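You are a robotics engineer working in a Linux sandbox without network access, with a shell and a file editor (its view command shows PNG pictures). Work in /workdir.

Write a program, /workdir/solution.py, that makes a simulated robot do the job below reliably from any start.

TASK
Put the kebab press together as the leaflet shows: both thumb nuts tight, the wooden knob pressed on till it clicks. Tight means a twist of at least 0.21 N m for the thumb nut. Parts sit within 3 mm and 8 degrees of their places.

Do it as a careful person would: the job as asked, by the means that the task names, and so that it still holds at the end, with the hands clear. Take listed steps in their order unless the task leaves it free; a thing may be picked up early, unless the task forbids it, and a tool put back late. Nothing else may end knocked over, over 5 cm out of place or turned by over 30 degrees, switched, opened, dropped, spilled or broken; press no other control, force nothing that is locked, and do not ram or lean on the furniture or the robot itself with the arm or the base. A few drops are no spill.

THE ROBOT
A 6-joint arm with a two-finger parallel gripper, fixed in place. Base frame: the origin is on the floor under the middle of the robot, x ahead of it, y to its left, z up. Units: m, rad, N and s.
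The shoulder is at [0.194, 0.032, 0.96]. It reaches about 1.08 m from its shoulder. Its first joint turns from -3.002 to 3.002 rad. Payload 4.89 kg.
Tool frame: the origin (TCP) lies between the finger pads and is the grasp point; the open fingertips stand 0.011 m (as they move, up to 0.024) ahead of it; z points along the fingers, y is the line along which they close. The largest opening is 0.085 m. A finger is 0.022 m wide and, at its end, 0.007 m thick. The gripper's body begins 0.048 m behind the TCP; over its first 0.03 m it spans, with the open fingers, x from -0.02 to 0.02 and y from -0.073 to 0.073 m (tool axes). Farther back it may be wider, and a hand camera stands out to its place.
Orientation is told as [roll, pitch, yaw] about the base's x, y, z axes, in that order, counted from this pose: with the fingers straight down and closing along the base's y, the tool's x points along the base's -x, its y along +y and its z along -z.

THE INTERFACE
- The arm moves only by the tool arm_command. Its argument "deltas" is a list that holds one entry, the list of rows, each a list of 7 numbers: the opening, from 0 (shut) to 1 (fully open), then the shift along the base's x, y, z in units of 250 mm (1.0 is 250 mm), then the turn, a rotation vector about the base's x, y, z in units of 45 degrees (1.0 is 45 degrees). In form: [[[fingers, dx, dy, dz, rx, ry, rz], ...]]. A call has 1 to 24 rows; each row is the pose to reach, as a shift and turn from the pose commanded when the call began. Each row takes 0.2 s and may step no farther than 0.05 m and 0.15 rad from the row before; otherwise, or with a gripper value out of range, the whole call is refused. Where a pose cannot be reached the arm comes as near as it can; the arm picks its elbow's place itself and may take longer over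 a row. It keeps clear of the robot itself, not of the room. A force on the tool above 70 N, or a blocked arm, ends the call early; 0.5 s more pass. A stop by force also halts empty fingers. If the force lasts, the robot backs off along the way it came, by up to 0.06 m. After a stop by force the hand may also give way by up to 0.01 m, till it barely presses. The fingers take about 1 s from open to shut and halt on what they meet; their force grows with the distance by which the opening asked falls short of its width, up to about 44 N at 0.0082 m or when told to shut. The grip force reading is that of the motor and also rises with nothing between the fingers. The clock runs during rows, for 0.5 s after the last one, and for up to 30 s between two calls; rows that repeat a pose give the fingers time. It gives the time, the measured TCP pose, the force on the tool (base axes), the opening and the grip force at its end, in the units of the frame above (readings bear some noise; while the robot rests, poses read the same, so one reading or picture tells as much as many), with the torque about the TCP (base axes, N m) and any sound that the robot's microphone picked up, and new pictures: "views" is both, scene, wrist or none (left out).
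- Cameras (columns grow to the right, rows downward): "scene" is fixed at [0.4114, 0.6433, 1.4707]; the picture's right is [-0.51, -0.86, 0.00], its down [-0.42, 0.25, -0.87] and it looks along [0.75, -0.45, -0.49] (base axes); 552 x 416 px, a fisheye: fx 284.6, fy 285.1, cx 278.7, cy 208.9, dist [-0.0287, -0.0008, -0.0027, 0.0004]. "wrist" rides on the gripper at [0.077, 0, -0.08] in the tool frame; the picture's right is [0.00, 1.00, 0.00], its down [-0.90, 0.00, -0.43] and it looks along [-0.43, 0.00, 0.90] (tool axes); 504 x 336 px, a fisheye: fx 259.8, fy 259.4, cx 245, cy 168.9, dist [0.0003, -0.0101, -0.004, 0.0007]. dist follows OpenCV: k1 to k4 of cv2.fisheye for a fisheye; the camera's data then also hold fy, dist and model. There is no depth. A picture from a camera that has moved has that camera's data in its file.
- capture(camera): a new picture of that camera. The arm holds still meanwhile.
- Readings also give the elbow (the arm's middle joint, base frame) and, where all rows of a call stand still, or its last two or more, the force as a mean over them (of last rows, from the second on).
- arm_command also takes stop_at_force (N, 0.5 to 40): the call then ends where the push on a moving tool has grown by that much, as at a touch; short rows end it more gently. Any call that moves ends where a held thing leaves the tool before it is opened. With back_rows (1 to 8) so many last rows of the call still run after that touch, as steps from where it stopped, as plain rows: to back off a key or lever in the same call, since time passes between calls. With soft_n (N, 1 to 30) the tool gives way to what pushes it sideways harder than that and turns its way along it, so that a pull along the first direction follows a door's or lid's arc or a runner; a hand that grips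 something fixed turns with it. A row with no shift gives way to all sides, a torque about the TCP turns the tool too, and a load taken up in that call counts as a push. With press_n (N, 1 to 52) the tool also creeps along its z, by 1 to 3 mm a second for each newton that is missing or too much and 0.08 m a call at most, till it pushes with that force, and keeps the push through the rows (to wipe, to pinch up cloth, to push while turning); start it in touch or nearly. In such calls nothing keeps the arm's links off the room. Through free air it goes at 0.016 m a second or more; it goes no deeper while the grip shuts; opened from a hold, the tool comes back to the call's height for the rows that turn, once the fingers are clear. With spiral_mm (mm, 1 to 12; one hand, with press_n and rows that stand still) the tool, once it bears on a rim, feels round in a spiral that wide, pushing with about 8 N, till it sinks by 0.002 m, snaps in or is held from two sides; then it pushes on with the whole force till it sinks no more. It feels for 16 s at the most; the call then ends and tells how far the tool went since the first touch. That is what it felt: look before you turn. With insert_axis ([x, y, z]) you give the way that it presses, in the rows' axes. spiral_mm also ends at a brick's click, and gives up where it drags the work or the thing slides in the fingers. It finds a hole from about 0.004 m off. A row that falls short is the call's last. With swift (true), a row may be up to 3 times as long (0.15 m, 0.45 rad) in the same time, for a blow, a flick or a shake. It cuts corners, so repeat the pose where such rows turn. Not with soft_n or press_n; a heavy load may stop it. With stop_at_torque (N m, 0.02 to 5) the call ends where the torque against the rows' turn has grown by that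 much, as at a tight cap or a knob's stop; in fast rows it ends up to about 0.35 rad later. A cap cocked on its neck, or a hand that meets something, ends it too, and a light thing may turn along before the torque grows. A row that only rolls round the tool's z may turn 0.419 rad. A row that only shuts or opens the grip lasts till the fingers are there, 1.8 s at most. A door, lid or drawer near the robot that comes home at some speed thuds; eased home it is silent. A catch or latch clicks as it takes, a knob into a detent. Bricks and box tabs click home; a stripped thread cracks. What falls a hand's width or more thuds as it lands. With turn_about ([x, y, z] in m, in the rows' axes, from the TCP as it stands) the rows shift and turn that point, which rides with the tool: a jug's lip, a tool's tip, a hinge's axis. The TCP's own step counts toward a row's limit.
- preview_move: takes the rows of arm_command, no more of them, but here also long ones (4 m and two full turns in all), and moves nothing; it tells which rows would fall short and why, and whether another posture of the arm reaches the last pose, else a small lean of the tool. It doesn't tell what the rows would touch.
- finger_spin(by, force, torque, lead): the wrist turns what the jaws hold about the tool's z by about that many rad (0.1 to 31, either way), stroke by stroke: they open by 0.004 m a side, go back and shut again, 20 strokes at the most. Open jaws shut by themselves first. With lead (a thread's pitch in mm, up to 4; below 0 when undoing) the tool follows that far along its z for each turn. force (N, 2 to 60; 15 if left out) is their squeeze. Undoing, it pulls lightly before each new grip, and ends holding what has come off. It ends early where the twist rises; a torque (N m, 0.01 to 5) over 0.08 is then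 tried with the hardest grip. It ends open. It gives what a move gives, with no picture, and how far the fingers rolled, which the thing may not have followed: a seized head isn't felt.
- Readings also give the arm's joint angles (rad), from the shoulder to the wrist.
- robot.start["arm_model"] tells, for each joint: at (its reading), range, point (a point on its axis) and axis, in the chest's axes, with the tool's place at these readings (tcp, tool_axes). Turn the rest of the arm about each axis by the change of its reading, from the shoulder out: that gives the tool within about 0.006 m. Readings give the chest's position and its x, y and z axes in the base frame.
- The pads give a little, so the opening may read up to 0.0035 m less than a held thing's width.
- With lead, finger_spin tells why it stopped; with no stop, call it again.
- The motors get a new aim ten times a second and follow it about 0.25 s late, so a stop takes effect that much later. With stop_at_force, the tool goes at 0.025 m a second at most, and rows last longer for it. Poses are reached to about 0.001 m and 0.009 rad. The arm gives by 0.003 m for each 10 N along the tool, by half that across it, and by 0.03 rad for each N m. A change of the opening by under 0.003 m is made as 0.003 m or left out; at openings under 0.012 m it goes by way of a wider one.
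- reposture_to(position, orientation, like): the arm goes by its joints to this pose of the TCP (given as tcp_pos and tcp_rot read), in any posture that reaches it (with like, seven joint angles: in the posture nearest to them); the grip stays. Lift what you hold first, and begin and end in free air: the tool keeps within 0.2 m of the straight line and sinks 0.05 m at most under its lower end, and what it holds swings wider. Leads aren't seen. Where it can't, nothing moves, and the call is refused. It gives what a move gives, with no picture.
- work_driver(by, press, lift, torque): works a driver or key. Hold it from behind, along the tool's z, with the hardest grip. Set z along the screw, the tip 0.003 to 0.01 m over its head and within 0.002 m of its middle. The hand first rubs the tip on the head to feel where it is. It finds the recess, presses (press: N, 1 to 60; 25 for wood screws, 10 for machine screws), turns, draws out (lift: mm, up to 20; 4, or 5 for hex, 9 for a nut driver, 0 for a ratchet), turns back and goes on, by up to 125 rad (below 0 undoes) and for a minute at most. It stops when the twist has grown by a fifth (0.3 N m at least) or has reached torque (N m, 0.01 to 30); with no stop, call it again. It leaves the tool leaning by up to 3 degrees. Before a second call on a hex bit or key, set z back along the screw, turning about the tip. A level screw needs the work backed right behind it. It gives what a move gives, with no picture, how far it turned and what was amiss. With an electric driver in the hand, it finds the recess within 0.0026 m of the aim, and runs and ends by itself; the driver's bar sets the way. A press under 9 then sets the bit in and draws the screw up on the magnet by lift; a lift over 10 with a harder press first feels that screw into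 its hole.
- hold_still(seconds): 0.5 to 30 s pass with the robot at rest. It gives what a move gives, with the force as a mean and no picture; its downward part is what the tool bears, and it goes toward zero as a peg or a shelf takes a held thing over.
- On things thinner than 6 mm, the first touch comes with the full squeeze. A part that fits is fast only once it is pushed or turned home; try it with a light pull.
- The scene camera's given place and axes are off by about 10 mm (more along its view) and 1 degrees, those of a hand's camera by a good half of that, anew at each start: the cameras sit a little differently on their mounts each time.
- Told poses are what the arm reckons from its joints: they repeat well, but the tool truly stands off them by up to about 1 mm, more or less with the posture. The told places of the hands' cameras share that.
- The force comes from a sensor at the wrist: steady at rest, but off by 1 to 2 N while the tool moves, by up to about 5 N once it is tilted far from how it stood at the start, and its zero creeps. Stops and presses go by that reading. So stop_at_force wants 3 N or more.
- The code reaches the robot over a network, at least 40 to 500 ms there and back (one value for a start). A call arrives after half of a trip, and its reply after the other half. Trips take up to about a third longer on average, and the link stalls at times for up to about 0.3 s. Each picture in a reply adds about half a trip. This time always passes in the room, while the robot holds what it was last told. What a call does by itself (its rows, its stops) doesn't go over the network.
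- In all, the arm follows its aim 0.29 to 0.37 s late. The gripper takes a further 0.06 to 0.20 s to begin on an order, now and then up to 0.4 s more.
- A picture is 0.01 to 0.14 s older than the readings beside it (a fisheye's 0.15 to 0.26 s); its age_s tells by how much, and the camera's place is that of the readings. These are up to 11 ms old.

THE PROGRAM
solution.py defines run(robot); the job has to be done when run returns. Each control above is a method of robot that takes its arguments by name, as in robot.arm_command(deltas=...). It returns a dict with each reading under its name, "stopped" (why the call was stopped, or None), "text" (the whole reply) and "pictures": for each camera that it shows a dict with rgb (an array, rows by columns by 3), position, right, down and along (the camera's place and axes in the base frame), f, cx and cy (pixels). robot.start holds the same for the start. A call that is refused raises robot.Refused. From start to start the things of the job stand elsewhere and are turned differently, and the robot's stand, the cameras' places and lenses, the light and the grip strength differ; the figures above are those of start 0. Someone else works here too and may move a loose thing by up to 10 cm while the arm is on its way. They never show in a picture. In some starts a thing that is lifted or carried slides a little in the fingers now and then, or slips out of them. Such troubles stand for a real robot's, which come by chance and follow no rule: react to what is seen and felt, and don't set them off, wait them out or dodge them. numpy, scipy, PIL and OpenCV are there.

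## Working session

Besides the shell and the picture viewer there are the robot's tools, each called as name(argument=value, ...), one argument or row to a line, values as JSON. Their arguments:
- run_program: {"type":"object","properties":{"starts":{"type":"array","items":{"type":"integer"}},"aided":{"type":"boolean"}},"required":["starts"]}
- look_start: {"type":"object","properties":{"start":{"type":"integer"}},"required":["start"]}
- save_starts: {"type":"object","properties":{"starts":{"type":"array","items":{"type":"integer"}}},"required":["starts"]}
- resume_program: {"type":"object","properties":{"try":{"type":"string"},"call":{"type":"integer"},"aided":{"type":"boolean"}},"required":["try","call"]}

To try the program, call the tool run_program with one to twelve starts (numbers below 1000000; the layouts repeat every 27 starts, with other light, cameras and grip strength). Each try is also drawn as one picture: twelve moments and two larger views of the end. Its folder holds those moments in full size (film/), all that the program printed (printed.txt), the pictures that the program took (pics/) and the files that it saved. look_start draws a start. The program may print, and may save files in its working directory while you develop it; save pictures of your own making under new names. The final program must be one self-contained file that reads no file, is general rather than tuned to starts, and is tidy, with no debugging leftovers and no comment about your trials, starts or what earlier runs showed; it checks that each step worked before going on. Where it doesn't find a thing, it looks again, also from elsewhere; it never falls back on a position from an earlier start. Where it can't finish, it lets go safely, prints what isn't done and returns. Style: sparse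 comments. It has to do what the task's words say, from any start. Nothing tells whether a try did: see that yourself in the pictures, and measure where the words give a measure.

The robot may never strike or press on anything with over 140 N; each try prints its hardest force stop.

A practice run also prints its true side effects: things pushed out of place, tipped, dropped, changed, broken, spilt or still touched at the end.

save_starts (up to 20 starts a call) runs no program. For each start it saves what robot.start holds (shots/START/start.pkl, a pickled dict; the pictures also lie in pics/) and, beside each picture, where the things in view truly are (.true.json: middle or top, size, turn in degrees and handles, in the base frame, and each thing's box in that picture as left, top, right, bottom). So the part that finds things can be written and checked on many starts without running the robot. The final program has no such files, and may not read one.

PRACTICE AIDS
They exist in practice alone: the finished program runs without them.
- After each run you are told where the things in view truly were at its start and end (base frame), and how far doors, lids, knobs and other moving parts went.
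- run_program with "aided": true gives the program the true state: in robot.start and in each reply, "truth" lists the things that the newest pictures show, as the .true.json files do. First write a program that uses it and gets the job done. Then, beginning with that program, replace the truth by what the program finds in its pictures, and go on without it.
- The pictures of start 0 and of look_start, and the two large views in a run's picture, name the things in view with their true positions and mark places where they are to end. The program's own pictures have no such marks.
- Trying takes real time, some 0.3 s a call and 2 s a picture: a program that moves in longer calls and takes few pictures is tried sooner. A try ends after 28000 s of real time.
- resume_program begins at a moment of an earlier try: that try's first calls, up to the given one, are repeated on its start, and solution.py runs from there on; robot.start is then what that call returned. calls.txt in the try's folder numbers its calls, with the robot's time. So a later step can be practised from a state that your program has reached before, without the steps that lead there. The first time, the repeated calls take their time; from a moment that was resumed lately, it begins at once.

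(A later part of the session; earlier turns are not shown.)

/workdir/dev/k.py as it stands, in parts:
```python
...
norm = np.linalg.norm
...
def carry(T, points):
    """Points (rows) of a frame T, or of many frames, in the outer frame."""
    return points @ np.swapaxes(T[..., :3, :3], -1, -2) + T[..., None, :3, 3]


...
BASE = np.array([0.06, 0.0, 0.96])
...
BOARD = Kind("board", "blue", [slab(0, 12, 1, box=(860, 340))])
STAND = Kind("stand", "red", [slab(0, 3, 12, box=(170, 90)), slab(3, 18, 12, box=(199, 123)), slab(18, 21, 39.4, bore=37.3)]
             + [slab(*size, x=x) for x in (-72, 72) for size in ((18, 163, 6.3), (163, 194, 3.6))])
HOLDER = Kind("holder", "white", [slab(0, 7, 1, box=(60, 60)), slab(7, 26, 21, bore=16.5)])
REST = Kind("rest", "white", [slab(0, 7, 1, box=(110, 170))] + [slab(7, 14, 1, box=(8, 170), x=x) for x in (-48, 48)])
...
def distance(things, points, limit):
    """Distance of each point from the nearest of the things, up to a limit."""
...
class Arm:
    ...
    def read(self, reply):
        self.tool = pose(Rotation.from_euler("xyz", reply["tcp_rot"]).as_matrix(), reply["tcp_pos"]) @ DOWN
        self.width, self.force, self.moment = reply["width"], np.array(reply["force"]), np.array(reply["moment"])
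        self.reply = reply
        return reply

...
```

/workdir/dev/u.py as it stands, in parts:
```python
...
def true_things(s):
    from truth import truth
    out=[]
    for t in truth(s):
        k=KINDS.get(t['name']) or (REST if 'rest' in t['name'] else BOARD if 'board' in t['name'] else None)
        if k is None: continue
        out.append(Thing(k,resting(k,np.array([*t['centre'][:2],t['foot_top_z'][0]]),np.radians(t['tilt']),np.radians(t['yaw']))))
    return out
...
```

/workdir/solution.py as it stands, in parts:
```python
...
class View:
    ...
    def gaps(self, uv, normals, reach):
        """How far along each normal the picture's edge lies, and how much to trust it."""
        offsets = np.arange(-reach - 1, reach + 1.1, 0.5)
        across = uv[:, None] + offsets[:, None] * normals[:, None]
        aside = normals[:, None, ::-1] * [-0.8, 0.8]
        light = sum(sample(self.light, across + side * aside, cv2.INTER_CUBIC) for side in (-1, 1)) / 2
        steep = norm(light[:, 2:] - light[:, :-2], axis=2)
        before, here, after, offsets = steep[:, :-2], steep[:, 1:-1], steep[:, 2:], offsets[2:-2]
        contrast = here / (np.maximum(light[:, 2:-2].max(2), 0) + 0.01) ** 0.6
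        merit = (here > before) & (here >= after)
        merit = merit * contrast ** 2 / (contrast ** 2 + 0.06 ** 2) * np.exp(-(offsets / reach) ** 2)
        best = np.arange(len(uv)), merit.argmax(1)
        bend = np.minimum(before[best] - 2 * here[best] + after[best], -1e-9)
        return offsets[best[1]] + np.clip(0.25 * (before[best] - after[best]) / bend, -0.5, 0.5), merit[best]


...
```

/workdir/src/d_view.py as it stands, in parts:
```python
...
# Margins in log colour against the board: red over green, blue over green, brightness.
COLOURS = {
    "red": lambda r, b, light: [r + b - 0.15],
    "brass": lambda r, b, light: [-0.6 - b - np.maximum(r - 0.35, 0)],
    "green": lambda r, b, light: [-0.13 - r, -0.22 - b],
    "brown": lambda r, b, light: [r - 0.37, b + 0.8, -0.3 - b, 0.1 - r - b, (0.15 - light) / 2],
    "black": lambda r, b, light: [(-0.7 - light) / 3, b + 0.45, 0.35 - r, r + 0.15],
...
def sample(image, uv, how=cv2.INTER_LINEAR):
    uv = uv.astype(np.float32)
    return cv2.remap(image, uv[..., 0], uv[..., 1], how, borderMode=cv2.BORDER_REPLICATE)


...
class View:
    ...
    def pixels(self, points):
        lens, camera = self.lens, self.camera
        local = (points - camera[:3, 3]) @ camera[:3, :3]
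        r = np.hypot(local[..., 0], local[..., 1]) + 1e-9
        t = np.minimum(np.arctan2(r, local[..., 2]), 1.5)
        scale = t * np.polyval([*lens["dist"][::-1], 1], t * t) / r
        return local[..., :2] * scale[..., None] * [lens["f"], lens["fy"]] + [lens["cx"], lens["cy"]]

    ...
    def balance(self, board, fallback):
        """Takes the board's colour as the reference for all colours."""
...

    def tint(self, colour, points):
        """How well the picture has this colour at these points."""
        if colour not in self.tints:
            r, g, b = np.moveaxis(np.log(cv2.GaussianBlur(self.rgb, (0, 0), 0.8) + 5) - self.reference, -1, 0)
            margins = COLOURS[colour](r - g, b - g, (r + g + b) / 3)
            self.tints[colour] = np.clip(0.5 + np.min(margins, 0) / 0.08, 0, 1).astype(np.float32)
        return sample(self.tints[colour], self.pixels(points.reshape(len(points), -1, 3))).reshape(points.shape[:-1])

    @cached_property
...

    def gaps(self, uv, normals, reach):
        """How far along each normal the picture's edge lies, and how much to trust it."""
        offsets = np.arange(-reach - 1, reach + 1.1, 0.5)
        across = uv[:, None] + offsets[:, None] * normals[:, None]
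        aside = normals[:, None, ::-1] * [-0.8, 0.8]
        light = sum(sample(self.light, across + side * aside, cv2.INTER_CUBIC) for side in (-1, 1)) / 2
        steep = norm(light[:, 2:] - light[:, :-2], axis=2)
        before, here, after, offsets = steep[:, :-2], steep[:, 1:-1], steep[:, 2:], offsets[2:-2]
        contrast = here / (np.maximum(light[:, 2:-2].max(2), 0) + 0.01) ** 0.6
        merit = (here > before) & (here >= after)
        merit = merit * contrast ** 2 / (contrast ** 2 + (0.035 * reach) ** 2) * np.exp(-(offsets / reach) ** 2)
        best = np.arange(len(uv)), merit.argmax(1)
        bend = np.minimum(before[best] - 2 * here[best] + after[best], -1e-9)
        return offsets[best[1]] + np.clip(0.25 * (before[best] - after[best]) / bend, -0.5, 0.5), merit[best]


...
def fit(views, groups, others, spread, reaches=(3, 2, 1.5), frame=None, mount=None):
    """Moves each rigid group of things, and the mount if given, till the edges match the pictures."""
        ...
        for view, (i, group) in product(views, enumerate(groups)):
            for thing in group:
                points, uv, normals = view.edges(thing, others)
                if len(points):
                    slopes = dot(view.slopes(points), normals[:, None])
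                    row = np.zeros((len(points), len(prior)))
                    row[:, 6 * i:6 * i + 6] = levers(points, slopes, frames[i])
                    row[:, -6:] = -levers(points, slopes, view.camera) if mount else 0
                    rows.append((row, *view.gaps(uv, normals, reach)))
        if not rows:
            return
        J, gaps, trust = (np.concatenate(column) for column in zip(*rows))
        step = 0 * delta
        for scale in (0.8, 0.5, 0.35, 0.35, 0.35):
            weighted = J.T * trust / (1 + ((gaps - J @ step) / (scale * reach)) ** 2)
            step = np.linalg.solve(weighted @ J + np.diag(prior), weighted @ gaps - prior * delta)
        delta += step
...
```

```bash
cd /workdir && cat src/f_arm.py src/h_job.py src/z_dbg.py dev/u.py dev/t7.py dev/t8.py dev/build.py tmp/run_survey.py
```

```text
# ---------------------------------------------------------------- moving

def joint_line(A, B):
    """Poses on the way from A (left out) to B along which the joints turn evenly."""
    (a, b), _ = inverse(np.array([A, B]))
    count = int(abs(b - a) @ [140, 140, 90, 50, 50, 22]) + 1
    path = forward(np.linspace(a, b, count + 1)[1:])
    path[-1] = B
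    return path


def raised(T, height):
    """The pose lifted to a height, and drawn in as far as the reach demands."""
    inward = unit((BASE - T[:3, 3]) * [1, 1, 0])
    poses = shift(np.arange(0, 0.3, 0.01)[:, None] * inward + max(height - T[2, 3], 0) * Z) @ T
    q, ok = inverse(poses)
    return poses[np.argmax(ok & (q[:, 2] > min(0.3, inverse(T)[0][2] - 0.01)))]


class Arm:
    """The robot's controls, and moves that keep clear of the known things."""

    def __init__(self, robot):
        self.robot = robot
        self.read(robot.start)
        self.opening = min(self.width, 0.085)
        self.mount = Mount(undo(self.tool) @ told_pose(robot.start["pictures"]["wrist"]))
        self.things, self.held, self.grip = [], None, None
        self.random = np.random.default_rng(0)

    def read(self, reply):
        self.tool = pose(Rotation.from_euler("xyz", reply["tcp_rot"]).as_matrix(), reply["tcp_pos"]) @ DOWN
        self.width, self.force, self.moment = reply["width"], np.array(reply["force"]), np.array(reply["moment"])
        self.reply = reply
        return reply

    def send(self, poses, **options):
        rows = [[self.opening / 0.085, *(T[:3, 3] - self.tool[:3, 3]) / 0.25, *rotation_between(self.tool, T) / (np.pi / 4)]
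                for T in poses]
        return self.read(self.robot.arm_command(deltas=[np.round(rows, 6).tolist()], **options))

    def snap(self):
        self.send([self.tool] * 2, views="wrist")
        return View(self.reply["pictures"]["wrist"], self.width, self.mount)

    def fingers(self, opening):
        self.opening = float(np.clip(opening, 0, 0.085))
        self.send([self.tool] * 4)

    def clearance(self, poses, width=None, load=None, skip=()):
        """Least gap between the arm, with any load (points in the tool frame), and the things; -1 out of reach."""
        poses = np.asarray(poses)
        q, ok = inverse(poses)
        balls = hand_balls(max(self.width, self.opening) if width is None else width)
        if load is not None:
            balls = np.vstack([balls, np.c_[load, np.zeros(len(load))]])
        centres, radii = arm_balls(q[ok], balls)
        gaps = np.full(ok.shape, -1.0)
        things = [thing for thing in self.things if thing not in skip]
        gaps[ok] = (distance(things, centres, radii + 0.05) - radii).min(-1)
        return gaps

    @property
    def load(self):
        return carry(self.grip, self.held.kind.body) if self.held else None

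    def follow(self, legs):
        """Goes along dense paths, the slower the nearer they come to things."""
        rows, last = [], self.tool
        for path in legs:
            gaps = ndimage.minimum_filter1d(self.clearance(path, load=self.load), 9)
            for i, gap in enumerate(gaps):
                ahead = path[min(i + 1, len(path) - 1)]
                move, swing = norm(ahead[:3, 3] - last[:3, 3]), norm(rotation_between(last, ahead))
                if i == len(path) - 1 or move > np.clip(0.8 * gap, 0.012, 0.04) or swing > np.clip(4 * gap, 0.07, 0.135):
                    rows.append(last := path[i])
            rows.append(last)
        for first in range(0, len(rows), 22):
            if self.send(rows[first:first + 22])["stopped"]:
                raise Trouble(f"the arm was stopped: {self.reply['stopped']}")
        if norm(self.tool[:3, 3] - last[:3, 3]) > 0.006:
            raise Trouble("the arm fell short")

    def route(self, goal):
        """Legs of a free way to the goal, or None."""
        start, load = self.tool, self.load
        ends = self.clearance([start, goal], load=load)

        def vias():
            for height in (0, 0.85, 0.9, 0.96, 1.02, 1.07, 1.12):
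                yield raised(start, height), raised(goal, height)
            for _ in range(60):
                height = self.random.uniform(0.95, 1.12)
                yield [raised(shift(self.random.normal(0, 0.05, 3) * [1, 1, 0]) @ T, height) for T in (start, goal)]

        for up, over in vias():
            legs = [line(start, up, 0.005, 0.04), joint_line(up, over), line(over, goal, 0.005, 0.04)]
            path = np.concatenate(legs)
            off = [norm(path[:, :3, 3] - T[:3, 3], axis=1) for T in (start, goal)]
            needed = np.minimum(np.minimum(ends[0] + 0.15 * off[0], ends[1] + 0.15 * off[1]) - 0.004, 0.025)
            steps = np.einsum("nij,nij->n", path[1:, :3, :3], path[:-1, :3, :3])
            smooth = steps.min() > 2.99 and norm(np.diff(path[:, :3, 3], axis=0), axis=1).max() < 0.02
            if smooth and np.all(self.clearance(path, load=load) >= needed):
                return [leg for leg in legs[:2] if len(leg) > 1] + legs[2:]

    def go(self, goal):
        legs = self.route(goal)
        if legs is None:
            raise Trouble("no free way")
        self.follow(legs)

    def look(self, target, offset, side=None):
        """A picture of the target from about this offset, with the camera on this side of the hand if given."""
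        scatter = self.random.normal(size=(1200, 3)) * np.linspace(0, 0.12, 1200)[:, None]
        along = -unit(offset + scatter)
        right = unit(np.cross(self.random.normal(size=(1200, 3)), along))
        cameras = pose(np.stack([right, np.cross(along, right), along], -1), target + offset + scatter)
        poses = cameras @ turn(X, -0.12) @ undo(self.mount.true)
        travel = abs(inverse(poses)[0] - inverse(self.tool)[0]) @ [0, 0, 0, 1, 1, 1]
        cost = norm(scatter, axis=1) + (0.02 * travel if side is None else -0.06 * poses[:, :3, 0] @ side)
        cost[self.clearance(poses, load=self.load) < 0.025] = np.inf
        for i in np.argsort(cost)[:min(6, np.isfinite(cost).sum())]:
            if legs := self.route(poses[i]):
                self.follow(legs)
                return self.snap()
        raise Trouble("no place to look from")


# ---------------------------------------------------------------- the job

class Bench(Arm):
    """Keeps track of where things are."""

    def find_board(self):
        scene = Thing(SCENE_CAMERA, shift(np.array(self.robot.start["pictures"]["scene"]["position"]) - 0.05 * Z))
        self.things = [Thing(TABLE, shift(0.885 * Z)), scene]
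        views = [View(self.robot.start["pictures"]["wrist"], self.width, self.mount)]
        sweep = [0, -1, 1, -2, 2]
        for attempt in range(12):
            at, size = blue_patch(views[-3:] if attempt < 2 else views[1:][-3:])
            if attempt and np.all(abs(size - 2 * BOARD.half[:2]) < [0.05, 0.04]):
                break
            target = at[:3, 3] if at is not None and attempt % 4 < 3 else None
            if target is None:
                target = carry(turn(Z, sweep[0]), np.array([[0.7, 0, TABLE_TOP]]))[0]
                sweep.append(sweep.pop(0))
            inward = unit((BASE - target) * [1, 1, 0])
            views.append(self.look(target, 0.1 * inward + 0.42 * Z, inward))
        else:
            raise Trouble("the board is not in sight")
        self.board = Thing(BOARD, at)
        fit(views[1:], [[self.board]], [], [0.02, 0.02, 0, 0, 0, 0.05], (10, 6, 3))
        at = self.board.pose
        leaflet = Thing(LEAFLET, at @ shift([-0.075, 0.275, 0]) @ turn(X, -0.4))
        self.fixed = [Thing(TABLE, shift((TABLE_TOP - 0.1) * Z)), self.board, leaflet, scene]
        return views[-1]

    def survey(self):
        views = [self.find_board()]
        at = self.board.pose
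        self.things = self.fixed + [Thing(AIRSPACE, at)]
        for along, offset, side in ((-0.22, (-0.1, -0.1, 0.33), -X), (-0.25, (0.06, 0.03, 0.33), X), (0, (0, 0.06, 0.35), Y),
                                    (0.25, (0.1, -0.1, 0.33), X), (0.22, (-0.06, 0.03, 0.33), -X), (0, (0, -0.17, 0.3), -Y)):
            views.append(self.look(at[:3, 3] + along * at[:3, 0], at[:3, :3] @ offset, at[:3, :3] @ side))
        return views


class Recorder:
    def __init__(self, robot):
        self.inner, self.start, self.Refused, self.log = robot, robot.start, robot.Refused, []
        self.log.append(("start", {}, self.strip(robot.start)))

    def strip(self, reply):
        return {**reply, "pictures": {c: {k: v for k, v in p.items() if k != "rgb"} for c, p in (reply.get("pictures") or {}).items()}}

    def __getattr__(self, name):
        def call(**kw):
            try:
                reply = getattr(self.inner, name)(**kw)
            except self.Refused as e:
                self.log.append((name, kw, str(e)))
                raise
            self.log.append((name, kw, self.strip(reply)))
            return reply
        return call

    def save(self):
        import json
        if type(self.inner).__name__ != "Replay":
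            with open("log.json", "w") as f:
                json.dump(self.log, f, default=lambda o: o.tolist())


def note(arm, *words):
    import time
    np.set_printoptions(precision=4, suppress=True, linewidth=200)
    print("[%d %.0fs cpu%.0f]" % (len(arm.robot.log) - 1, arm.reply.get("clock", 0), time.process_time()), *words)
import sys,json,glob,pickle,time,os
sys.path.insert(0,'/workdir/dev')
import build
open('/workdir/dev/k.py','w').write(build.source(True))
from k import *
import k as K
np.set_printoptions(precision=4,suppress=True,linewidth=200)
_a=np.radians(25.5)
NOM=pose(np.array([[0,1,0],[-np.cos(_a),0,-np.sin(_a)],[-np.sin(_a),0,np.cos(_a)]]).T,[0.077,0,-0.08])
def pic(f):
    j=json.load(open(f.replace('.png','.json'))); j['rgb']=cv2.imread(f)[...,::-1].copy(); j['dist']=np.array(j['dist']); return j
def overlay(v,things,sc=3,others=None,col=(0,255,0),im=None,mask=False):
    if im is None:
        im=cv2.resize(v.rgb[...,::-1].astype(np.uint8),None,fx=sc,fy=sc,interpolation=cv2.INTER_CUBIC)
    if mask:
        m=cv2.resize(v.mask,None,fx=sc,fy=sc,interpolation=cv2.INTER_NEAREST); im[m==1]=im[m==1]//2+np.uint8([0,0,90]); im[m==0]=im[m==0]//2+np.uint8([90,0,0])
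    for t in things:
        P,uv,n=v.edges(t,[o for o in (things if others is None else others) if o.kind is not BOARD])
        for p in uv: cv2.circle(im,tuple(np.rint(((p+0.5)*sc-0.5)*16).astype(int)),12 if sc>2 else 8,col,-1,cv2.LINE_AA,4)
    return im
def crop(im,v,p,half,sc):
    c=(v.pixels(np.array(p)[None])[0]*sc).astype(int); h=int(half*sc)
    im=cv2.copyMakeBorder(im,h,h,h,h,cv2.BORDER_CONSTANT); c=np.clip(c,0,[im.shape[1]-2*h,im.shape[0]-2*h])
    return im[c[1]:c[1]+2*h,c[0]:c[0]+2*h]
def grid(ims,cols,out='/workdir/tmp/m.png',labels=None):
    h=max(i.shape[0] for i in ims); w=max(i.shape[1] for i in ims); rows=(len(ims)+cols-1)//cols
    M=np.zeros((rows*h,cols*w,3),np.uint8)
    for k,i in enumerate(ims):
        i=i.copy()
        if labels: cv2.putText(i,str(labels[k]),(3,14),cv2.FONT_HERSHEY_SIMPLEX,0.5,(0,255,255),1)
        M[k//cols*h:k//cols*h+i.shape[0],k%cols*w:k%cols*w+i.shape[1]]=i
    cv2.imwrite(out,M)
KINDS={'press stand':STAND,'steel dish':DISH,'black spacer':SPACER,'wide yoke':YOKE,'brass nozzle':NOZZLE,'steel barrel':BARREL,'white piston':PISTON,'red crossbar':BAR,'green collar':COLLAR,'thumb nut':NUT,'wooden knob':KNOB,'white nozzle holder':HOLDER}
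def true_things(s):
    from truth import truth
    out=[]
    for t in truth(s):
        k=KINDS.get(t['name']) or (REST if 'rest' in t['name'] else BOARD if 'board' in t['name'] else None)
        if k is None: continue
        out.append(Thing(k,resting(k,np.array([*t['centre'][:2],t['foot_top_z'][0]]),np.radians(t['tilt']),np.radians(t['yaw']))))
    return out
SURVEYS=[d for d in sorted(glob.glob('/workdir/runs/01[235]_start*'))]
def survey(d):
    m=Mount(NOM); s=int(d.split('start')[1])
    return s,m,[View(pic(f),.085,m) for f in sorted(glob.glob(d+'/pics/*wrist.png'))[1:][-7:]]
def full_truth(s):
    T=true_things(s)
    noz=[t for t in T if t.kind is NOZZLE][0]; yoke=[t for t in T if t.kind is YOKE][0]
    R=turn(Z,heading(yoke.pose[:3,0]))
    T=[t for t in T if t.kind not in (BOARD,HOLDER,REST)]
    b=shift([*noz.place[:2],TABLE_TOP])@R@shift([-.16,.10,0])
    return T+[Thing(HOLDER,b@shift([.16,-.1,.012])),Thing(REST,b@shift([-.26,.055,.012]))],Thing(BOARD,b)
from u import *
import collections
ims=[]; C=collections.defaultdict(list); cal={}
for d in SURVEYS:
    s,m,V=survey(d); T,B=full_truth(s); t0=time.time()
    at,size=blue_patch(V); b=Thing(BOARD,at)
    fit(V,[[b]],[],[.02,.02,0,0,0,.05],(16,12,12,8,8,5,5,3,3,2),mount=m)
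    e=undo(NOM)@m.true; m1=m.true.copy()
    print(s,size,'board err',(b.place-B.place)[:2]*1000,'mount',e[:3,3]*1000,Rotation.from_matrix(e[:3,:3]).as_rotvec()*1000,round(time.time()-t0,1))
    U=[t for t in T if t.pose[2,2]>.999]; P0=[t.place.copy() for t in U]
    fit(V,[[t] for t in U],T,[.003,.003,0.0003,0,0,.02],(4,3,3,2,2,1.5,1.5),mount=m)
    e=undo(m1)@m.true; D=np.array([t.place for t in U])-P0
    print('      change',e[:3,3]*1000,Rotation.from_matrix(e[:3,:3]).as_rotvec()*1000,'err mean',D.mean(0)*1000,'sd',D.std(0)*1000)
    cal[d]=m.true
    if len(ims)<2:
        L=Thing(LEAFLET,B.pose@shift([-0.075,0.275,0])@turn(X,-0.4))
        ims.append(overlay(V[1 if len(ims)%2 else 0],[B,L],1.5,[]))
grid(ims,2); pickle.dump(cal,open('/workdir/tmp/cals.pkl','wb'))
from u import *
sel=[int(a) for a in sys.argv[1:]]
for d in SURVEYS:
    s,m,V=survey(d); T,B=full_truth(s); t0=time.time()
    if sel and s not in sel: continue
    at,size=blue_patch(V); b=Thing(BOARD,at)
    fit(V,[[b]],[],[.02,.02,0,0,0,.05],(16,12,12,8,8,5,5,3,3,2),mount=m)
    for v in V: v.balance(b,None)
    L=Thing(LEAFLET,b.pose@shift([-0.075,0.265,0])@turn(X,-0.4))
    known=[L]; out=[]
    for k in (STAND,BAR,NOZZLE,COLLAR,NUT,NUT,KNOB,YOKE,SPACER,SPACER,PISTON,DISH,BARREL):
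        locate.log.clear(); t1=time.time()
        t,sc=locate(k,V,b,known)
        if t is None: out.append(k.name+' NONE'); continue
        tr=min([x for x in T if x.kind is k] or [t],key=lambda x:norm(x.middle-t.middle))
        e=norm((tr.middle-t.middle)[:2])*1000; tilt=np.degrees(np.arccos(t.pose[2,2].clip(-1,1))); tt=np.degrees(np.arccos(tr.pose[2,2].clip(-1,1)))
        false=[a for a,_,_,x in locate.log if all(norm(x.middle-y.middle)>.012 for y in T if y.kind is k)]
        other=[a for a,_,_,x in locate.log if norm(x.middle-t.middle)<.012 and abs(x.pose[2,2]-t.pose[2,2])>.3]
        out.append('%s %.2f'%(k.name[-6:],sc)+('/f%.2f'%max(false) if false else '')+('/o%.2f'%max(other) if other else '')+(' ERR%.0f'%e if e>4.5 else '')+(' t%.0f(%.0f)'%(tilt,tt) if tilt>1 or tt>1 else '')+(' %.0fs'%(time.time()-t1) if time.time()-t1>2.5 else ''))
        known.append(t)
        if k is BAR: fit(V,[[x] for x in known[1:]]+[[b]],known,[.003,.003,0,0,0,.02],(4,3,2),mount=m)
    print(s,'%.0fs'%(time.time()-t0),'; '.join(out),flush=True)
import glob,sys,re
def source(debug=True,files=None):
    out=''
    for f in sorted(files or glob.glob('/workdir/src/*.py')):
        if not debug and f.endswith('_dbg.py'): continue
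        t=open(f).read()
        if not debug: t=''.join(l for l in t.splitlines(True) if '#dbg' not in l)
        out+=t
    return out
if __name__=='__main__':
    final='final' in sys.argv
    extra=''.join(open(a).read() for a in sys.argv[1:] if a.endswith('.py'))
    open('/workdir/solution.py','w').write(source(not final)+extra)
    open('/workdir/dev/k.py','w').write(source(True))
    print('built','final' if final else 'debug',len(source(not final).splitlines()),'lines')


def run(robot):
    robot = Recorder(robot)
    try:
        b = Bench(robot)
        b.survey()
        note(b, 'board', b.board.place, heading(b.board.pose[:3, 0]))
    finally:
        robot.save()
```

View /workdir/start0/pics/000_scene.png

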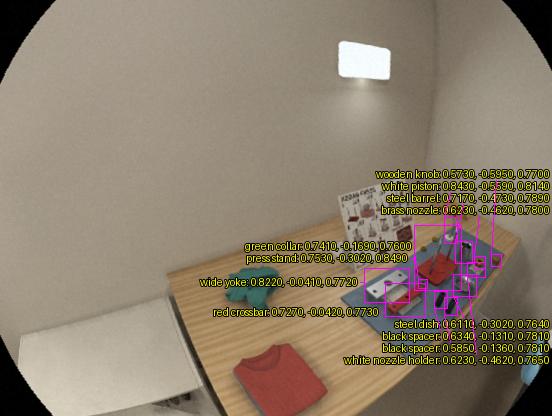

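```bash
cd /workdir && ls runs/013_start47/pics runs/015_start35/pics && python3 tmp/mont.py tmp/m.png 1 3 $(ls runs/013_start47/pics/*wrist.png | tail -7) ; cat tmp/mont.py
```

```text
runs/013_start47/pics:
000_scene.json
000_scene.png
000_wrist.json
000_wrist.png
002_wrist.json
002_wrist.png
005_wrist.json
005_wrist.png
010_wrist.json
010_wrist.png
016_wrist.json
016_wrist.png
020_wrist.json
020_wrist.png
025_wrist.json
025_wrist.png
028_wrist.json
028_wrist.png

runs/015_start35/pics:
000_scene.json
000_scene.png
000_wrist.json
000_wrist.png
002_wrist.json
002_wrist.png
005_wrist.json
005_wrist.png
009_wrist.json
009_wrist.png
015_wrist.json
015_wrist.png
019_wrist.json
019_wrist.png
024_wrist.json
024_wrist.png
027_wrist.json
027_wrist.png
import sys,cv2,numpy as np
# usage: mont.py out scale cols files...
out=sys.argv[1]; sc=float(sys.argv[2]); cols=int(sys.argv[3]); fs=sys.argv[4:]
ims=[]
for f in fs:
    im=cv2.imread(f); im=cv2.resize(im,None,fx=sc,fy=sc,interpolation=cv2.INTER_CUBIC if sc>1 else cv2.INTER_AREA)
    cv2.putText(im,'/'.join(f.split('/')[-3:]),(3,12),cv2.FONT_HERSHEY_SIMPLEX,0.4,(0,255,255),1)
    ims.append(im)
h=max(i.shape[0] for i in ims); w=max(i.shape[1] for i in ims)
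rows=(len(ims)+cols-1)//cols
M=np.zeros((rows*h,cols*w,3),np.uint8)
for k,i in enumerate(ims): M[k//cols*h:k//cols*h+i.shape[0],k%cols*w:k%cols*w+i.shape[1]]=i
cv2.imwrite(out,M)
```

View /workdir/tmp/m.png

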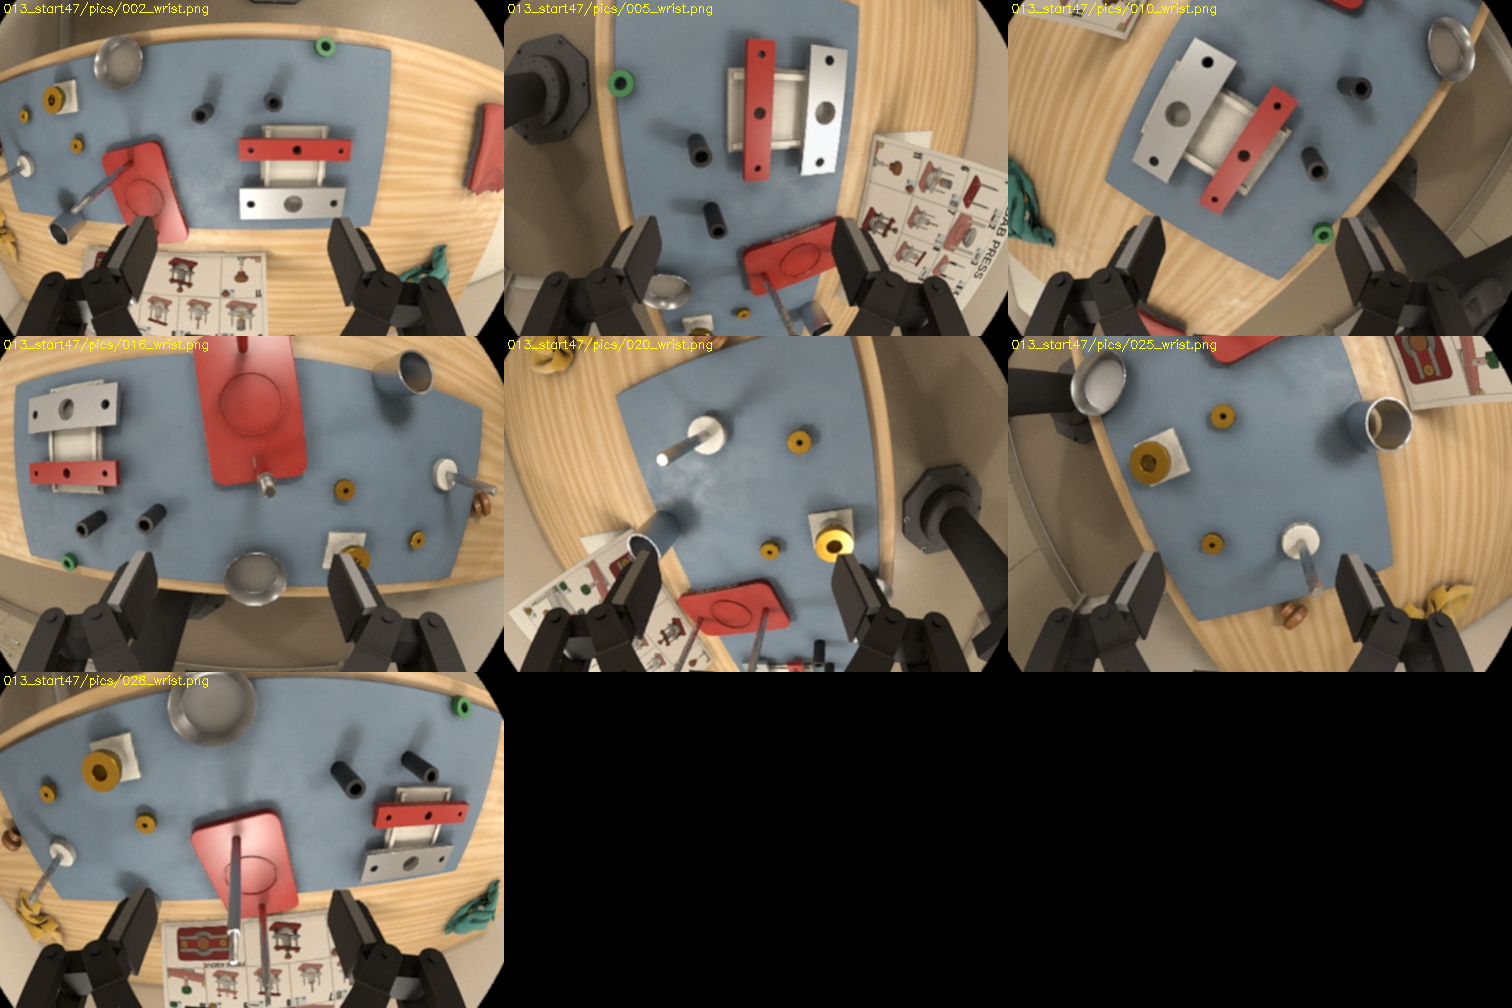

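```bash
cd /workdir && export OMP_NUM_THREADS=1 OPENBLAS_NUM_THREADS=1 && python3 - <<'E'
import re
p='src/d_view.py'; s=open(p).read()
s=s.replace('''COLOURS = {
''','''COLOURS = {
    "blue": lambda r, b, light: [(b - r + 0.35) / 5],
''')
s=s.replace('''    def tint(self, colour, points):
        """How well the picture has this colour at these points."""
        if colour not in self.tints:
            r, g, b = np.moveaxis(np.log(cv2.GaussianBlur(self.rgb, (0, 0), 0.8) + 5) - self.reference, -1, 0)
            margins = COLOURS[colour](r - g, b - g, (r + g + b) / 3)
            self.tints[colour] = np.clip(0.5 + np.min(margins, 0) / 0.08, 0, 1).astype(np.float32)
        return sample(self.tints[colour], self.pixels(points.reshape(len(points), -1, 3))).reshape(points.shape[:-1])
''','''    def tinted(self, colour):
        """How well each pixel has this colour."""
        if colour not in self.tints:
            r, g, b = np.moveaxis(np.log(cv2.GaussianBlur(self.rgb, (0, 0), 0.8) + 5) - self.reference, -1, 0)
            margins = COLOURS[colour](r - g, b - g, (r + g + b) / 3)
            self.tints[colour] = np.clip(0.5 + np.min(margins, 0) / 0.08, 0, 1).astype(np.float32)
        return self.tints[colour]

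    def tint(self, colour, points):
        return sample(self.tinted(colour), self.pixels(points.reshape(len(points), -1, 3))).reshape(points.shape[:-1])
''')
s=s.replace('''    def gaps(self, uv, normals, reach):
        """How far along each normal the picture's edge lies, and how much to trust it."""
''','''    def gaps(self, uv, normals, reach, colour):
        """How far along each normal the picture's edge lies, and how much to trust it; afar, only the colour counts."""
        image = self.light if reach < 6 else cv2.merge([self.tinted(colour)] * 3)
''')
s=s.replace("sample(self.light, across","sample(image, across")
s=s.replace("(contrast ** 2 + (0.035 * reach) ** 2)","(contrast ** 2 + 0.06 ** 2)")
s=s.replace("view.gaps(uv, normals, reach))","view.gaps(uv, normals, reach, thing.kind.colour))")
open(p,'w').write(s)
p='dev/t7.py'; s=open(p).read()
s=s.replace("    fit(V,[[b]],[],[.02,.02,0,0,0,.05],(16,12,12,8,8,5,5,3,3,2),mount=m)","    for v in V: v.balance(b,None)\n    fit(V,[[b]],[],[.02,.02,0,0,0,.05],(20,14,10,7,6,3,3,2,2),mount=m)")
open(p,'w').write(s)
E
cd dev && python3 t7.py
```

```text
17 [0.8415 0.3323] board err [ 0.2841 -0.617 ] mount [ 1.2664  2.7236 -0.1791] [-6.7092 -1.0777 -8.0851] 0.3
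      change [-0.4953 -1.5615  1.3355] [-1.3037  0.9486  0.669 ] err mean [ 1.2461 -0.4765  0.0269] sd [0.3267 0.3701 0.4425]
26 [0.84 0.33] board err [0.1382 3.1571] mount [3.8811 3.628  3.4442] [-7.255   6.7237  4.1468] 0.3
      change [-0.7209 -1.3214  1.7916] [-1.3854  0.1273  1.9107] err mean [0.3304 2.1065 0.022 ] sd [0.4764 0.7536 0.4368]
9 [0.83 0.32] board err [0.9556 2.3539] mount [6.2497 3.7664 2.3274] [-13.044   11.5729   2.8311] 0.3
      change [-0.8786  2.0137  2.8527] [ 5.4283  1.0652 -0.011 ] err mean [ 0.8156  1.8201 -0.0431] sd [0.1656 0.864  0.3433]
47 [0.8344 0.3253] board err [-1.1391 -0.9441] mount [ 2.8036  1.6251 -6.8137] [ 4.1421 -2.1076 -8.9625] 0.3
      change [-1.212  -0.4311  1.8802] [0.9752 2.3823 0.0458] err mean [-1.3006 -0.4105  0.0825] sd [0.5134 0.3082 0.4408]
13 [0.8415 0.3289] board err [-2.8308 -1.2717] mount [-1.7679 -4.6762 -5.916 ] [-1.9482 -5.3238 13.0031] 0.2
      change [-0.5063 -1.463   1.4173] [-0.9332  0.8755  0.6568] err mean [-1.4996 -0.7828 -0.0142] sd [0.509  0.3389 0.4079]
28 [0.8485 0.3253] board err [-0.0782 -1.5488] mount [3.2122 0.6549 0.3887] [-1.6373  0.9796 -4.6106] 0.3
      change [-0.8596 -0.6246  1.9071] [0.2716 1.5152 0.3422] err mean [ 0.3782 -1.3104  0.0347] sd [0.2802 0.3968 0.4543]
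30 [0.8602 0.3466] board err [ 0.5292 -0.9295] mount [-2.1621 -0.9974 10.1785] [-9.4991 15.2942 -5.9189] 0.2
      change [-1.3087 -0.7889  1.8179] [ 0.0485  2.5316 -0.2074] err mean [ 0.8375 -0.4412  0.013 ] sd [0.2181 0.157  0.4209]
35 [0.8287 0.3239] board err [-1.0356 -0.755 ] mount [  3.5881  -2.2812 -10.3951] [-6.2751  2.6052 10.3546] 0.3
      change [-0.3805 -1.3604  1.3526] [-1.2414  0.5996  0.3579] err mean [-0.6839 -0.2897  0.0482] sd [0.3892 0.2411 0.4002]
37 [0.85 0.34] board err [ 1.0495 -0.0241] mount [0.3191 3.1643 7.9882] [-6.3897 -4.3976 -5.207 ] 0.2
      change [-1.0963  0.5601  2.2923] [2.8384 1.7193 0.5761] err mean [1.3085 0.3232 0.0526] sd [0.3011 0.1874 0.3885]
39 [0.82 0.32] board err [-1.0606 -0.0833] mount [-3.2367  6.8051 -5.3965] [ -2.0776   1.7992 -13.7136] 0.3
      change [-0.7509 -1.494   1.4874] [-1.1281  1.6206 -0.2025] err mean [-0.612   0.7431  0.0311] sd [0.1705 0.7723 0.3612]
41 [0.8426 0.3337] board err [-2.0315 -0.9049] mount [ 3.0609  1.5201 -2.8198] [1.1914 4.4162 8.2237] 0.3
      change [-1.6995 -0.8713  1.859 ] [-0.7322  3.4873 -1.7144] err mean [-1.5307 -1.1478  0.0656] sd [0.3609 0.4267 0.4805]
43 [0.8132 0.3182] board err [-1.2729 -2.9947] mount [ -0.5833  -0.6154 -15.8021] [-13.9884   5.8639  -6.4243] 0.3
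      change [-0.1665  2.2736  2.886 ] [ 5.0269  0.8274 -0.4589] err mean [-0.6756 -1.1436  0.0411] sd [0.8725 0.3039 0.3408]
```

```bash
cd /workdir && ls runs/010_start0 runs/011_start0 && cat runs/011_start0/printed.txt | cut -c1-420 | head -40; grep -n "spin" runs/010_start0/printed.txt | cut -c1-700 | head; cat runs/010_start0/solution.py 2>/dev/null | tail -60
```

```text
runs/010_start0:
calls.txt
film
film.png
pics
printed.txt
solution.py

runs/011_start0:
calls.txt
film
film.png
pics
printed.txt
solution.py
HAND [0.6198, 0.4707, 1.2198] [0.003, -0.002, -0.532] 0.0852
HAND [0.6197, 0.4707, 1.2198] [0.003, -0.002, -0.532] 0.0504
HAND [0.6197, 0.4707, 1.2198] [0.003, -0.002, -0.532] 0.0
HAND [0.6198, 0.4708, 1.2203] [0.002, -0.003, 1.038] 0.0852
HAND [0.6198, 0.4708, 1.2203] [0.002, -0.003, 1.038] 0.0504
HAND [0.6198, 0.4708, 1.2203] [0.002, -0.003, 1.038] 0.0
HAND [0.6202, 0.4704, 1.2201] [-0.003, 0.0, -2.096] 0.0852
HAND [0.6202, 0.4704, 1.2201] [-0.003, 0.0, -2.096] 0.0504
HAND [0.6202, 0.4704, 1.2201] [-0.003, 0.0, -2.096] 0.0
clock: 53.6 | tcp_pos: [0.7492, -0.3743, 0.8655] | tcp_rot: [-0.007, -0.752, 0.002] | force: [0.8, 0.0, 0.6] | moment: [0.04, 0.14, 0.01] | width: 0.0401 | grasp_force: 0.1
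clock: 56.5 | tcp_pos: [0.7492, -0.374, 0.8656] | tcp_rot: [-0.005, -0.752, 0.002] | force: [1.1, 1.3, 0.0] | moment: [0.03, 0.18, 0.03] | width: 0.0127 | grasp_force: 43.7
clock: 57.8 | tcp_pos: [0.7491, -0.374, 0.8655] | tcp_rot: [-0.005, -0.754, 0.002] | force: [9.5, 0.5, 0.4] | moment: [0.14, -0.06, -0.06] | width: 0.0127 | grasp_force: 43.6
clock: 59.0 | tcp_pos: [0.7464, -0.3744, 0.8657] | tcp_rot: [-0.007, -0.759, -0.002] | force: [12.6, -2.4, 0.1] | moment: [0.1, 0.18, -0.09] | width: 0.0127 | grasp_force: 44.0
clock: 60.3 | tcp_pos: [0.7427, -0.3754, 0.8658] | tcp_rot: [-0.016, -0.757, 0.005] | force: [10.1, -4.3, 0.4] | moment: [-0.19, -0.06, -0.19] | width: 0.0127 | grasp_force: 44.1
clock: 61.5 | tcp_pos: [0.7393, -0.3759, 0.8659] | tcp_rot: [-0.005, -0.759, 0.0] | force: [10.0, -7.8, 0.4] | moment: [0.13, 0.1, 0.0] | width: 0.0127 | grasp_force: 43.1
clock: 62.8 | tcp_pos: [0.7356, -0.3769, 0.8658] | tcp_rot: [-0.007, -0.758, -0.004] | force: [9.0, -8.3, 0.1] | moment: [-0.05, 0.13, -0.16] | width: 0.0127 | grasp_force: 43.7
clock: 64.1 | tcp_pos: [0.7332, -0.3771, 0.8657] | tcp_rot: [-0.007, -0.758, -0.004] | force: [9.7, -8.3, 0.4] | moment: [0.15, 0.31, 0.07] | width: 0.0127 | grasp_force: 43.8
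clock: 65.3 | tcp_pos: [0.7302, -0.3773, 0.8655] | tcp_rot: [-0.009, -0.758, -0.004] | force: [9.6, -9.3, 0.1] | moment: [0.01, 0.09, -0.24] | width: 0.0127 | grasp_force: 43.9
clock: 66.6 | tcp_pos: [0.7268, -0.3777, 0.8655] | tcp_rot: [-0.009, -0.758, -0.002] | force: [9.9, -9.3, 0.7] | moment: [0.02, 0.13, -0.23] | width: 0.0127 | grasp_force: 43.6
SNAP  [0.6632, -0.3743, 0.9317] [-0.007, -0.752, 0.004] 0.0403 [1.4, 0.1, 0.3]
21:SNAP spin [0.7547, -0.3753, 0.9707] [0.002, 0.0, 0.0] 0.0 [-0.2, 0.4, 0.5]
    t=r['text'].split('\n'); return ' | '.join(l for l in t if not l.startswith(('chest','elbow','joint')))
def run(robot):
    a=Arm(robot)
    def fine(p,R):
        a.go(p,R)
        print('  fine',np.round((a.p-p)*1000,1),np.round(Rot.from_matrix(a.R@R.T).as_rotvec(),3))
    S=np.array([.7544,-.3023,0]); sa=1.5744; e=np.array([np.cos(sa),np.sin(sa),0]); Z=np.array([0,0,1.])
    def over(p,R,h=1.04):
        a.go([a.p[0],a.p[1],max(h,a.p[2])]); a.go([p[0],p[1],h],R)
    def pick(name,p,R,w,pre,h=1.04):
        print('==',name)
        a.open=pre/0.085
        over(p,R,h); fine(p+0.04*Z,R); a.snap('pre'); r=a.go(p,R,stop_at_force=8); print(short(r))
        r=a.grip(0,6); print(short(r)); a.snap('grip')
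        r=a.go(p+0.05*Z); print(short(r)); a.snap('lift')
    def put(p,R,hover,pre,h=1.04,f=6,rel=True):
        over(p,R,h); fine(p+hover*Z,R); a.snap('hover')
        r=a.go(p,R,step=0.004,stop_at_force=f); print('PUT',np.round((a.p-p)*1000,1),short(r)); a.snap('in')
        if not rel: return
        r=a.grip(pre,5); print(short(r)); a.snap('rel')
        a.go(a.p+0.06*Z); a.snap('after')
    def twist():
        a.grip(0,6); print('TW0',short(a.last))
        for k in range(8):
            r=a.upd(robot.arm_command(deltas=[[[0,0,0,0,0,0,-0.02/0.785]]*3])); print('TW',r['tcp_rot'],r['moment'],r['force'],r.get('stopped'),[v for k,v in r.items() if 'sound' in k])
            if abs(r['moment'][2])>0.33: break
        a.grip(0.045,5)
    fine(S+0.072*e+[0,0,0.956],ori(-0.34)); twist()
    a.go(a.p+0.08*Z); a.go([0.8,-0.45,1.03],ori(-0.6))
    # second nut: tilted pick, set down nearer, pick again
    R=ori(-0.6,-0.4); p=np.array([.888,-.4801,0.752+0.008])-0.018*R[:,2]
    a.go([0.82,-0.47,0.9],R); fine(p+0.04*Z,R); print(short(a.go(p,R,stop_at_force=8))); a.grip(0,6); a.snap('tiltnut'); a.go(p+0.05*Z)
    q=p+np.array([-0.15,-0.05,0]); a.go(q+0.05*Z); a.go(q+0.01*Z); print(short(a.go(q-0.002*Z,step=0.004,stop_at_force=4))); a.grip(0.045,5); a.go(q+0.08*Z)
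    R=ori(0); g=tip(0.03)+0.002
    pick('nut',np.array([.738,-.5301,0.752+g]),R,0.03,0.045,h=0.9)
    put(S-0.072*e+[0,0,0.94+g],R,0.012,0.045,rel=False,f=4)
    for k in range(4):
        r=a.upd(robot.finger_spin(by=19,force=20,torque=0.26,lead=2.0)); print(short(r))
        a.open=r['width']/0.085; a.snap('spin')
        if r['stopped']: break
    fine(S-0.072*e+[0,0,0.956],ori(-0.34)); twist()
    R=ori(-1.3); g=tip(0.032)+0.002
    pick('collar',np.array([.743,-.1693,0.752+g]),ori(0),0.032,0.045,h=1.04)
    put(S+[0,0,0.928+g],ori(0),0.055,0.045)
    R=ori(-0.7); g=tip(0.048)+0.016
    pick('knob',np.array([.5741,-.5963,0.752+g]),R,0.048,0.065,h=1.04)
    put(S+[0,0,0.94+g],ori(0),0.043,0.06,rel=False,h=1.06,f=8)
    for k in range(14):
        r=a.upd(robot.arm_command(deltas=[[[0,0,0,-0.0015/0.25,0,0,0]]*3])); print('PR',short(r))
        if r['force'][2]>50: break
    a.snap('pressed'); a.go(a.p+0.0*Z)
    a.grip(0.065,5); a.go(a.p+0.08*Z); a.snap('end')
    a.go([0.6,-0.3,1.0],ori(0,-0.8)); a.snap('end')
    # fine positioning study
    a.go([0.6,-0.2,1.05],ori(0)); a.go([0.62,-0.2,1.05],ori(0)); p0=a.p.copy(); cum=np.zeros(3); rng=np.random.default_rng(0)
    for size,n in [(0.0015,1),(0.003,1),(0.006,1),(0.02,1),(0.006,4),(0.02,6)]:
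        for k in range(5):
            d=rng.normal(size=3); d*=size/np.linalg.norm(d); cum+=d
            rows=[[1,*(d*(i+1)/n/0.25),0,0,0] for i in range(n)]; rows+=[rows[-1]]*2
            r=a.upd(robot.arm_command(deltas=[[[float(x) for x in q] for q in rows]])); print('FP',size,n,np.round(d*1000,1),np.round((a.p-p0-cum)*1000,1),r['tcp_rot'])
```

```bash
cd /workdir/dev && export OMP_NUM_THREADS=1 && cat truth.py && python3 - <<'E'
from u import *
for s in range(27):
    T=true_things(s); r=lambda p: norm((p-BASE)[:2])
    st=[t for t in T if t.kind is STAND][0]
    posts=carry(st.pose,np.array([[-.072,0,0],[.072,0,0]]))
    far=['%s %.3f'%(t.kind.name[-6:],r(t.middle)) for t in T if r(t.middle)>.87 and t.kind not in (STAND,BOARD,REST,HOLDER)]
    near=min((distance([t],carry(st.pose,STAND.body),.2).min(),t.kind.name) for t in T if t.kind not in (STAND,BOARD))
    print(s,len(T),'stand %.3f posts %.3f %.3f'%(r(st.place),r(posts[0]),r(posts[1])),'near %.3f %s'%near,'min r %.2f'%min(r(t.middle) for t in T),far)
E
```

```text
import json,numpy as np
def truth(s):
    out=[];seen=set()
    for c in ['scene','wrist']:
        for t in json.load(open(f'/workdir/shots/{s%27}/pics/000_{c}.true.json'))['things']:
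            k=(t['name'],tuple(t['centre']))
            if k not in seen: seen.add(k); out.append(t)
    return out
0 14 stand 0.756 posts 0.730 0.787 near 0.018 collar min r 0.54 ['piston 0.962', 'mb nut 0.894', 'mb nut 0.955']
1 13 stand 0.711 posts 0.688 0.740 near 0.017 barrel min r 0.45 ['piston 0.888', 'knob 0.917']
2 14 stand 0.724 posts 0.771 0.682 near 0.070 crossbar min r 0.49 []
3 14 stand 0.662 posts 0.650 0.682 near 0.027 barrel min r 0.49 []
4 14 stand 0.797 posts 0.846 0.750 near 0.056 barrel min r 0.50 ['piston 0.898', 'mb nut 0.886', 'knob 0.962']
5 12 stand 0.715 posts 0.720 0.718 near 0.038 barrel min r 0.51 []
6 14 stand 0.678 posts 0.661 0.703 near 0.022 collar min r 0.47 ['mb nut 0.871', 'knob 0.905']
7 13 stand 0.765 posts 0.743 0.793 near 0.027 spacer min r 0.54 ['piston 0.918', 'mb nut 0.958', 'knob 0.898']
8 15 stand 0.642 posts 0.700 0.587 near 0.040 dish min r 0.43 []
9 15 stand 0.841 posts 0.804 0.883 near 0.046 dish min r 0.56 ['piston 0.946', 'knob 0.886']
10 14 stand 0.746 posts 0.732 0.766 near 0.054 thumb nut min r 0.54 ['piston 0.892', 'mb nut 0.888', 'knob 0.954']
11 15 stand 0.692 posts 0.669 0.721 near 0.038 dish min r 0.55 ['mb nut 0.946', 'knob 0.933']
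12 14 stand 0.683 posts 0.637 0.734 near 0.065 dish min r 0.41 []
13 13 stand 0.758 posts 0.748 0.775 near 0.024 barrel min r 0.57 ['piston 0.954', 'mb nut 0.973', 'knob 0.888']
14 16 stand 0.641 posts 0.622 0.667 near 0.015 spacer min r 0.47 []
15 13 stand 0.769 posts 0.707 0.833 near 0.036 dish min r 0.59 ['spacer 0.874', 'barrel 0.966']
16 16 stand 0.806 posts 0.819 0.800 near 0.055 barrel min r 0.54 ['yoke 0.948', 'ossbar 0.871']
17 12 stand 0.853 posts 0.916 0.792 near 0.068 spacer min r 0.52 ['spacer 0.873', 'yoke 0.997', 'ossbar 0.924']
18 15 stand 0.707 posts 0.696 0.725 near 0.036 spacer min r 0.55 ['mb nut 0.922', 'knob 0.913']
19 13 stand 0.803 posts 0.779 0.833 near 0.020 thumb nut min r 0.56 ['barrel 0.931', 'piston 0.939']
20 15 stand 0.773 posts 0.712 0.836 near 0.049 thumb nut min r 0.48 ['barrel 0.911', 'piston 0.879', 'knob 0.936']
21 14 stand 0.688 posts 0.616 0.760 near 0.052 barrel min r 0.41 ['piston 0.872']
22 14 stand 0.733 posts 0.718 0.754 near 0.035 barrel min r 0.54 ['barrel 0.881', 'piston 0.917']
23 16 stand 0.662 posts 0.650 0.682 near 0.029 spacer min r 0.45 ['barrel 0.898']
24 14 stand 0.740 posts 0.719 0.767 near 0.030 barrel min r 0.49 ['piston 0.946', 'mb nut 0.881', 'mb nut 0.903']
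25 15 stand 0.765 posts 0.708 0.825 near 0.044 collar min r 0.48 ['piston 0.875', 'knob 0.920']
26 16 stand 0.760 posts 0.749 0.777 near 0.049 piston min r 0.62 ['spacer 0.929', 'piston 0.903', 'mb nut 0.911', 'knob 1.039']
```

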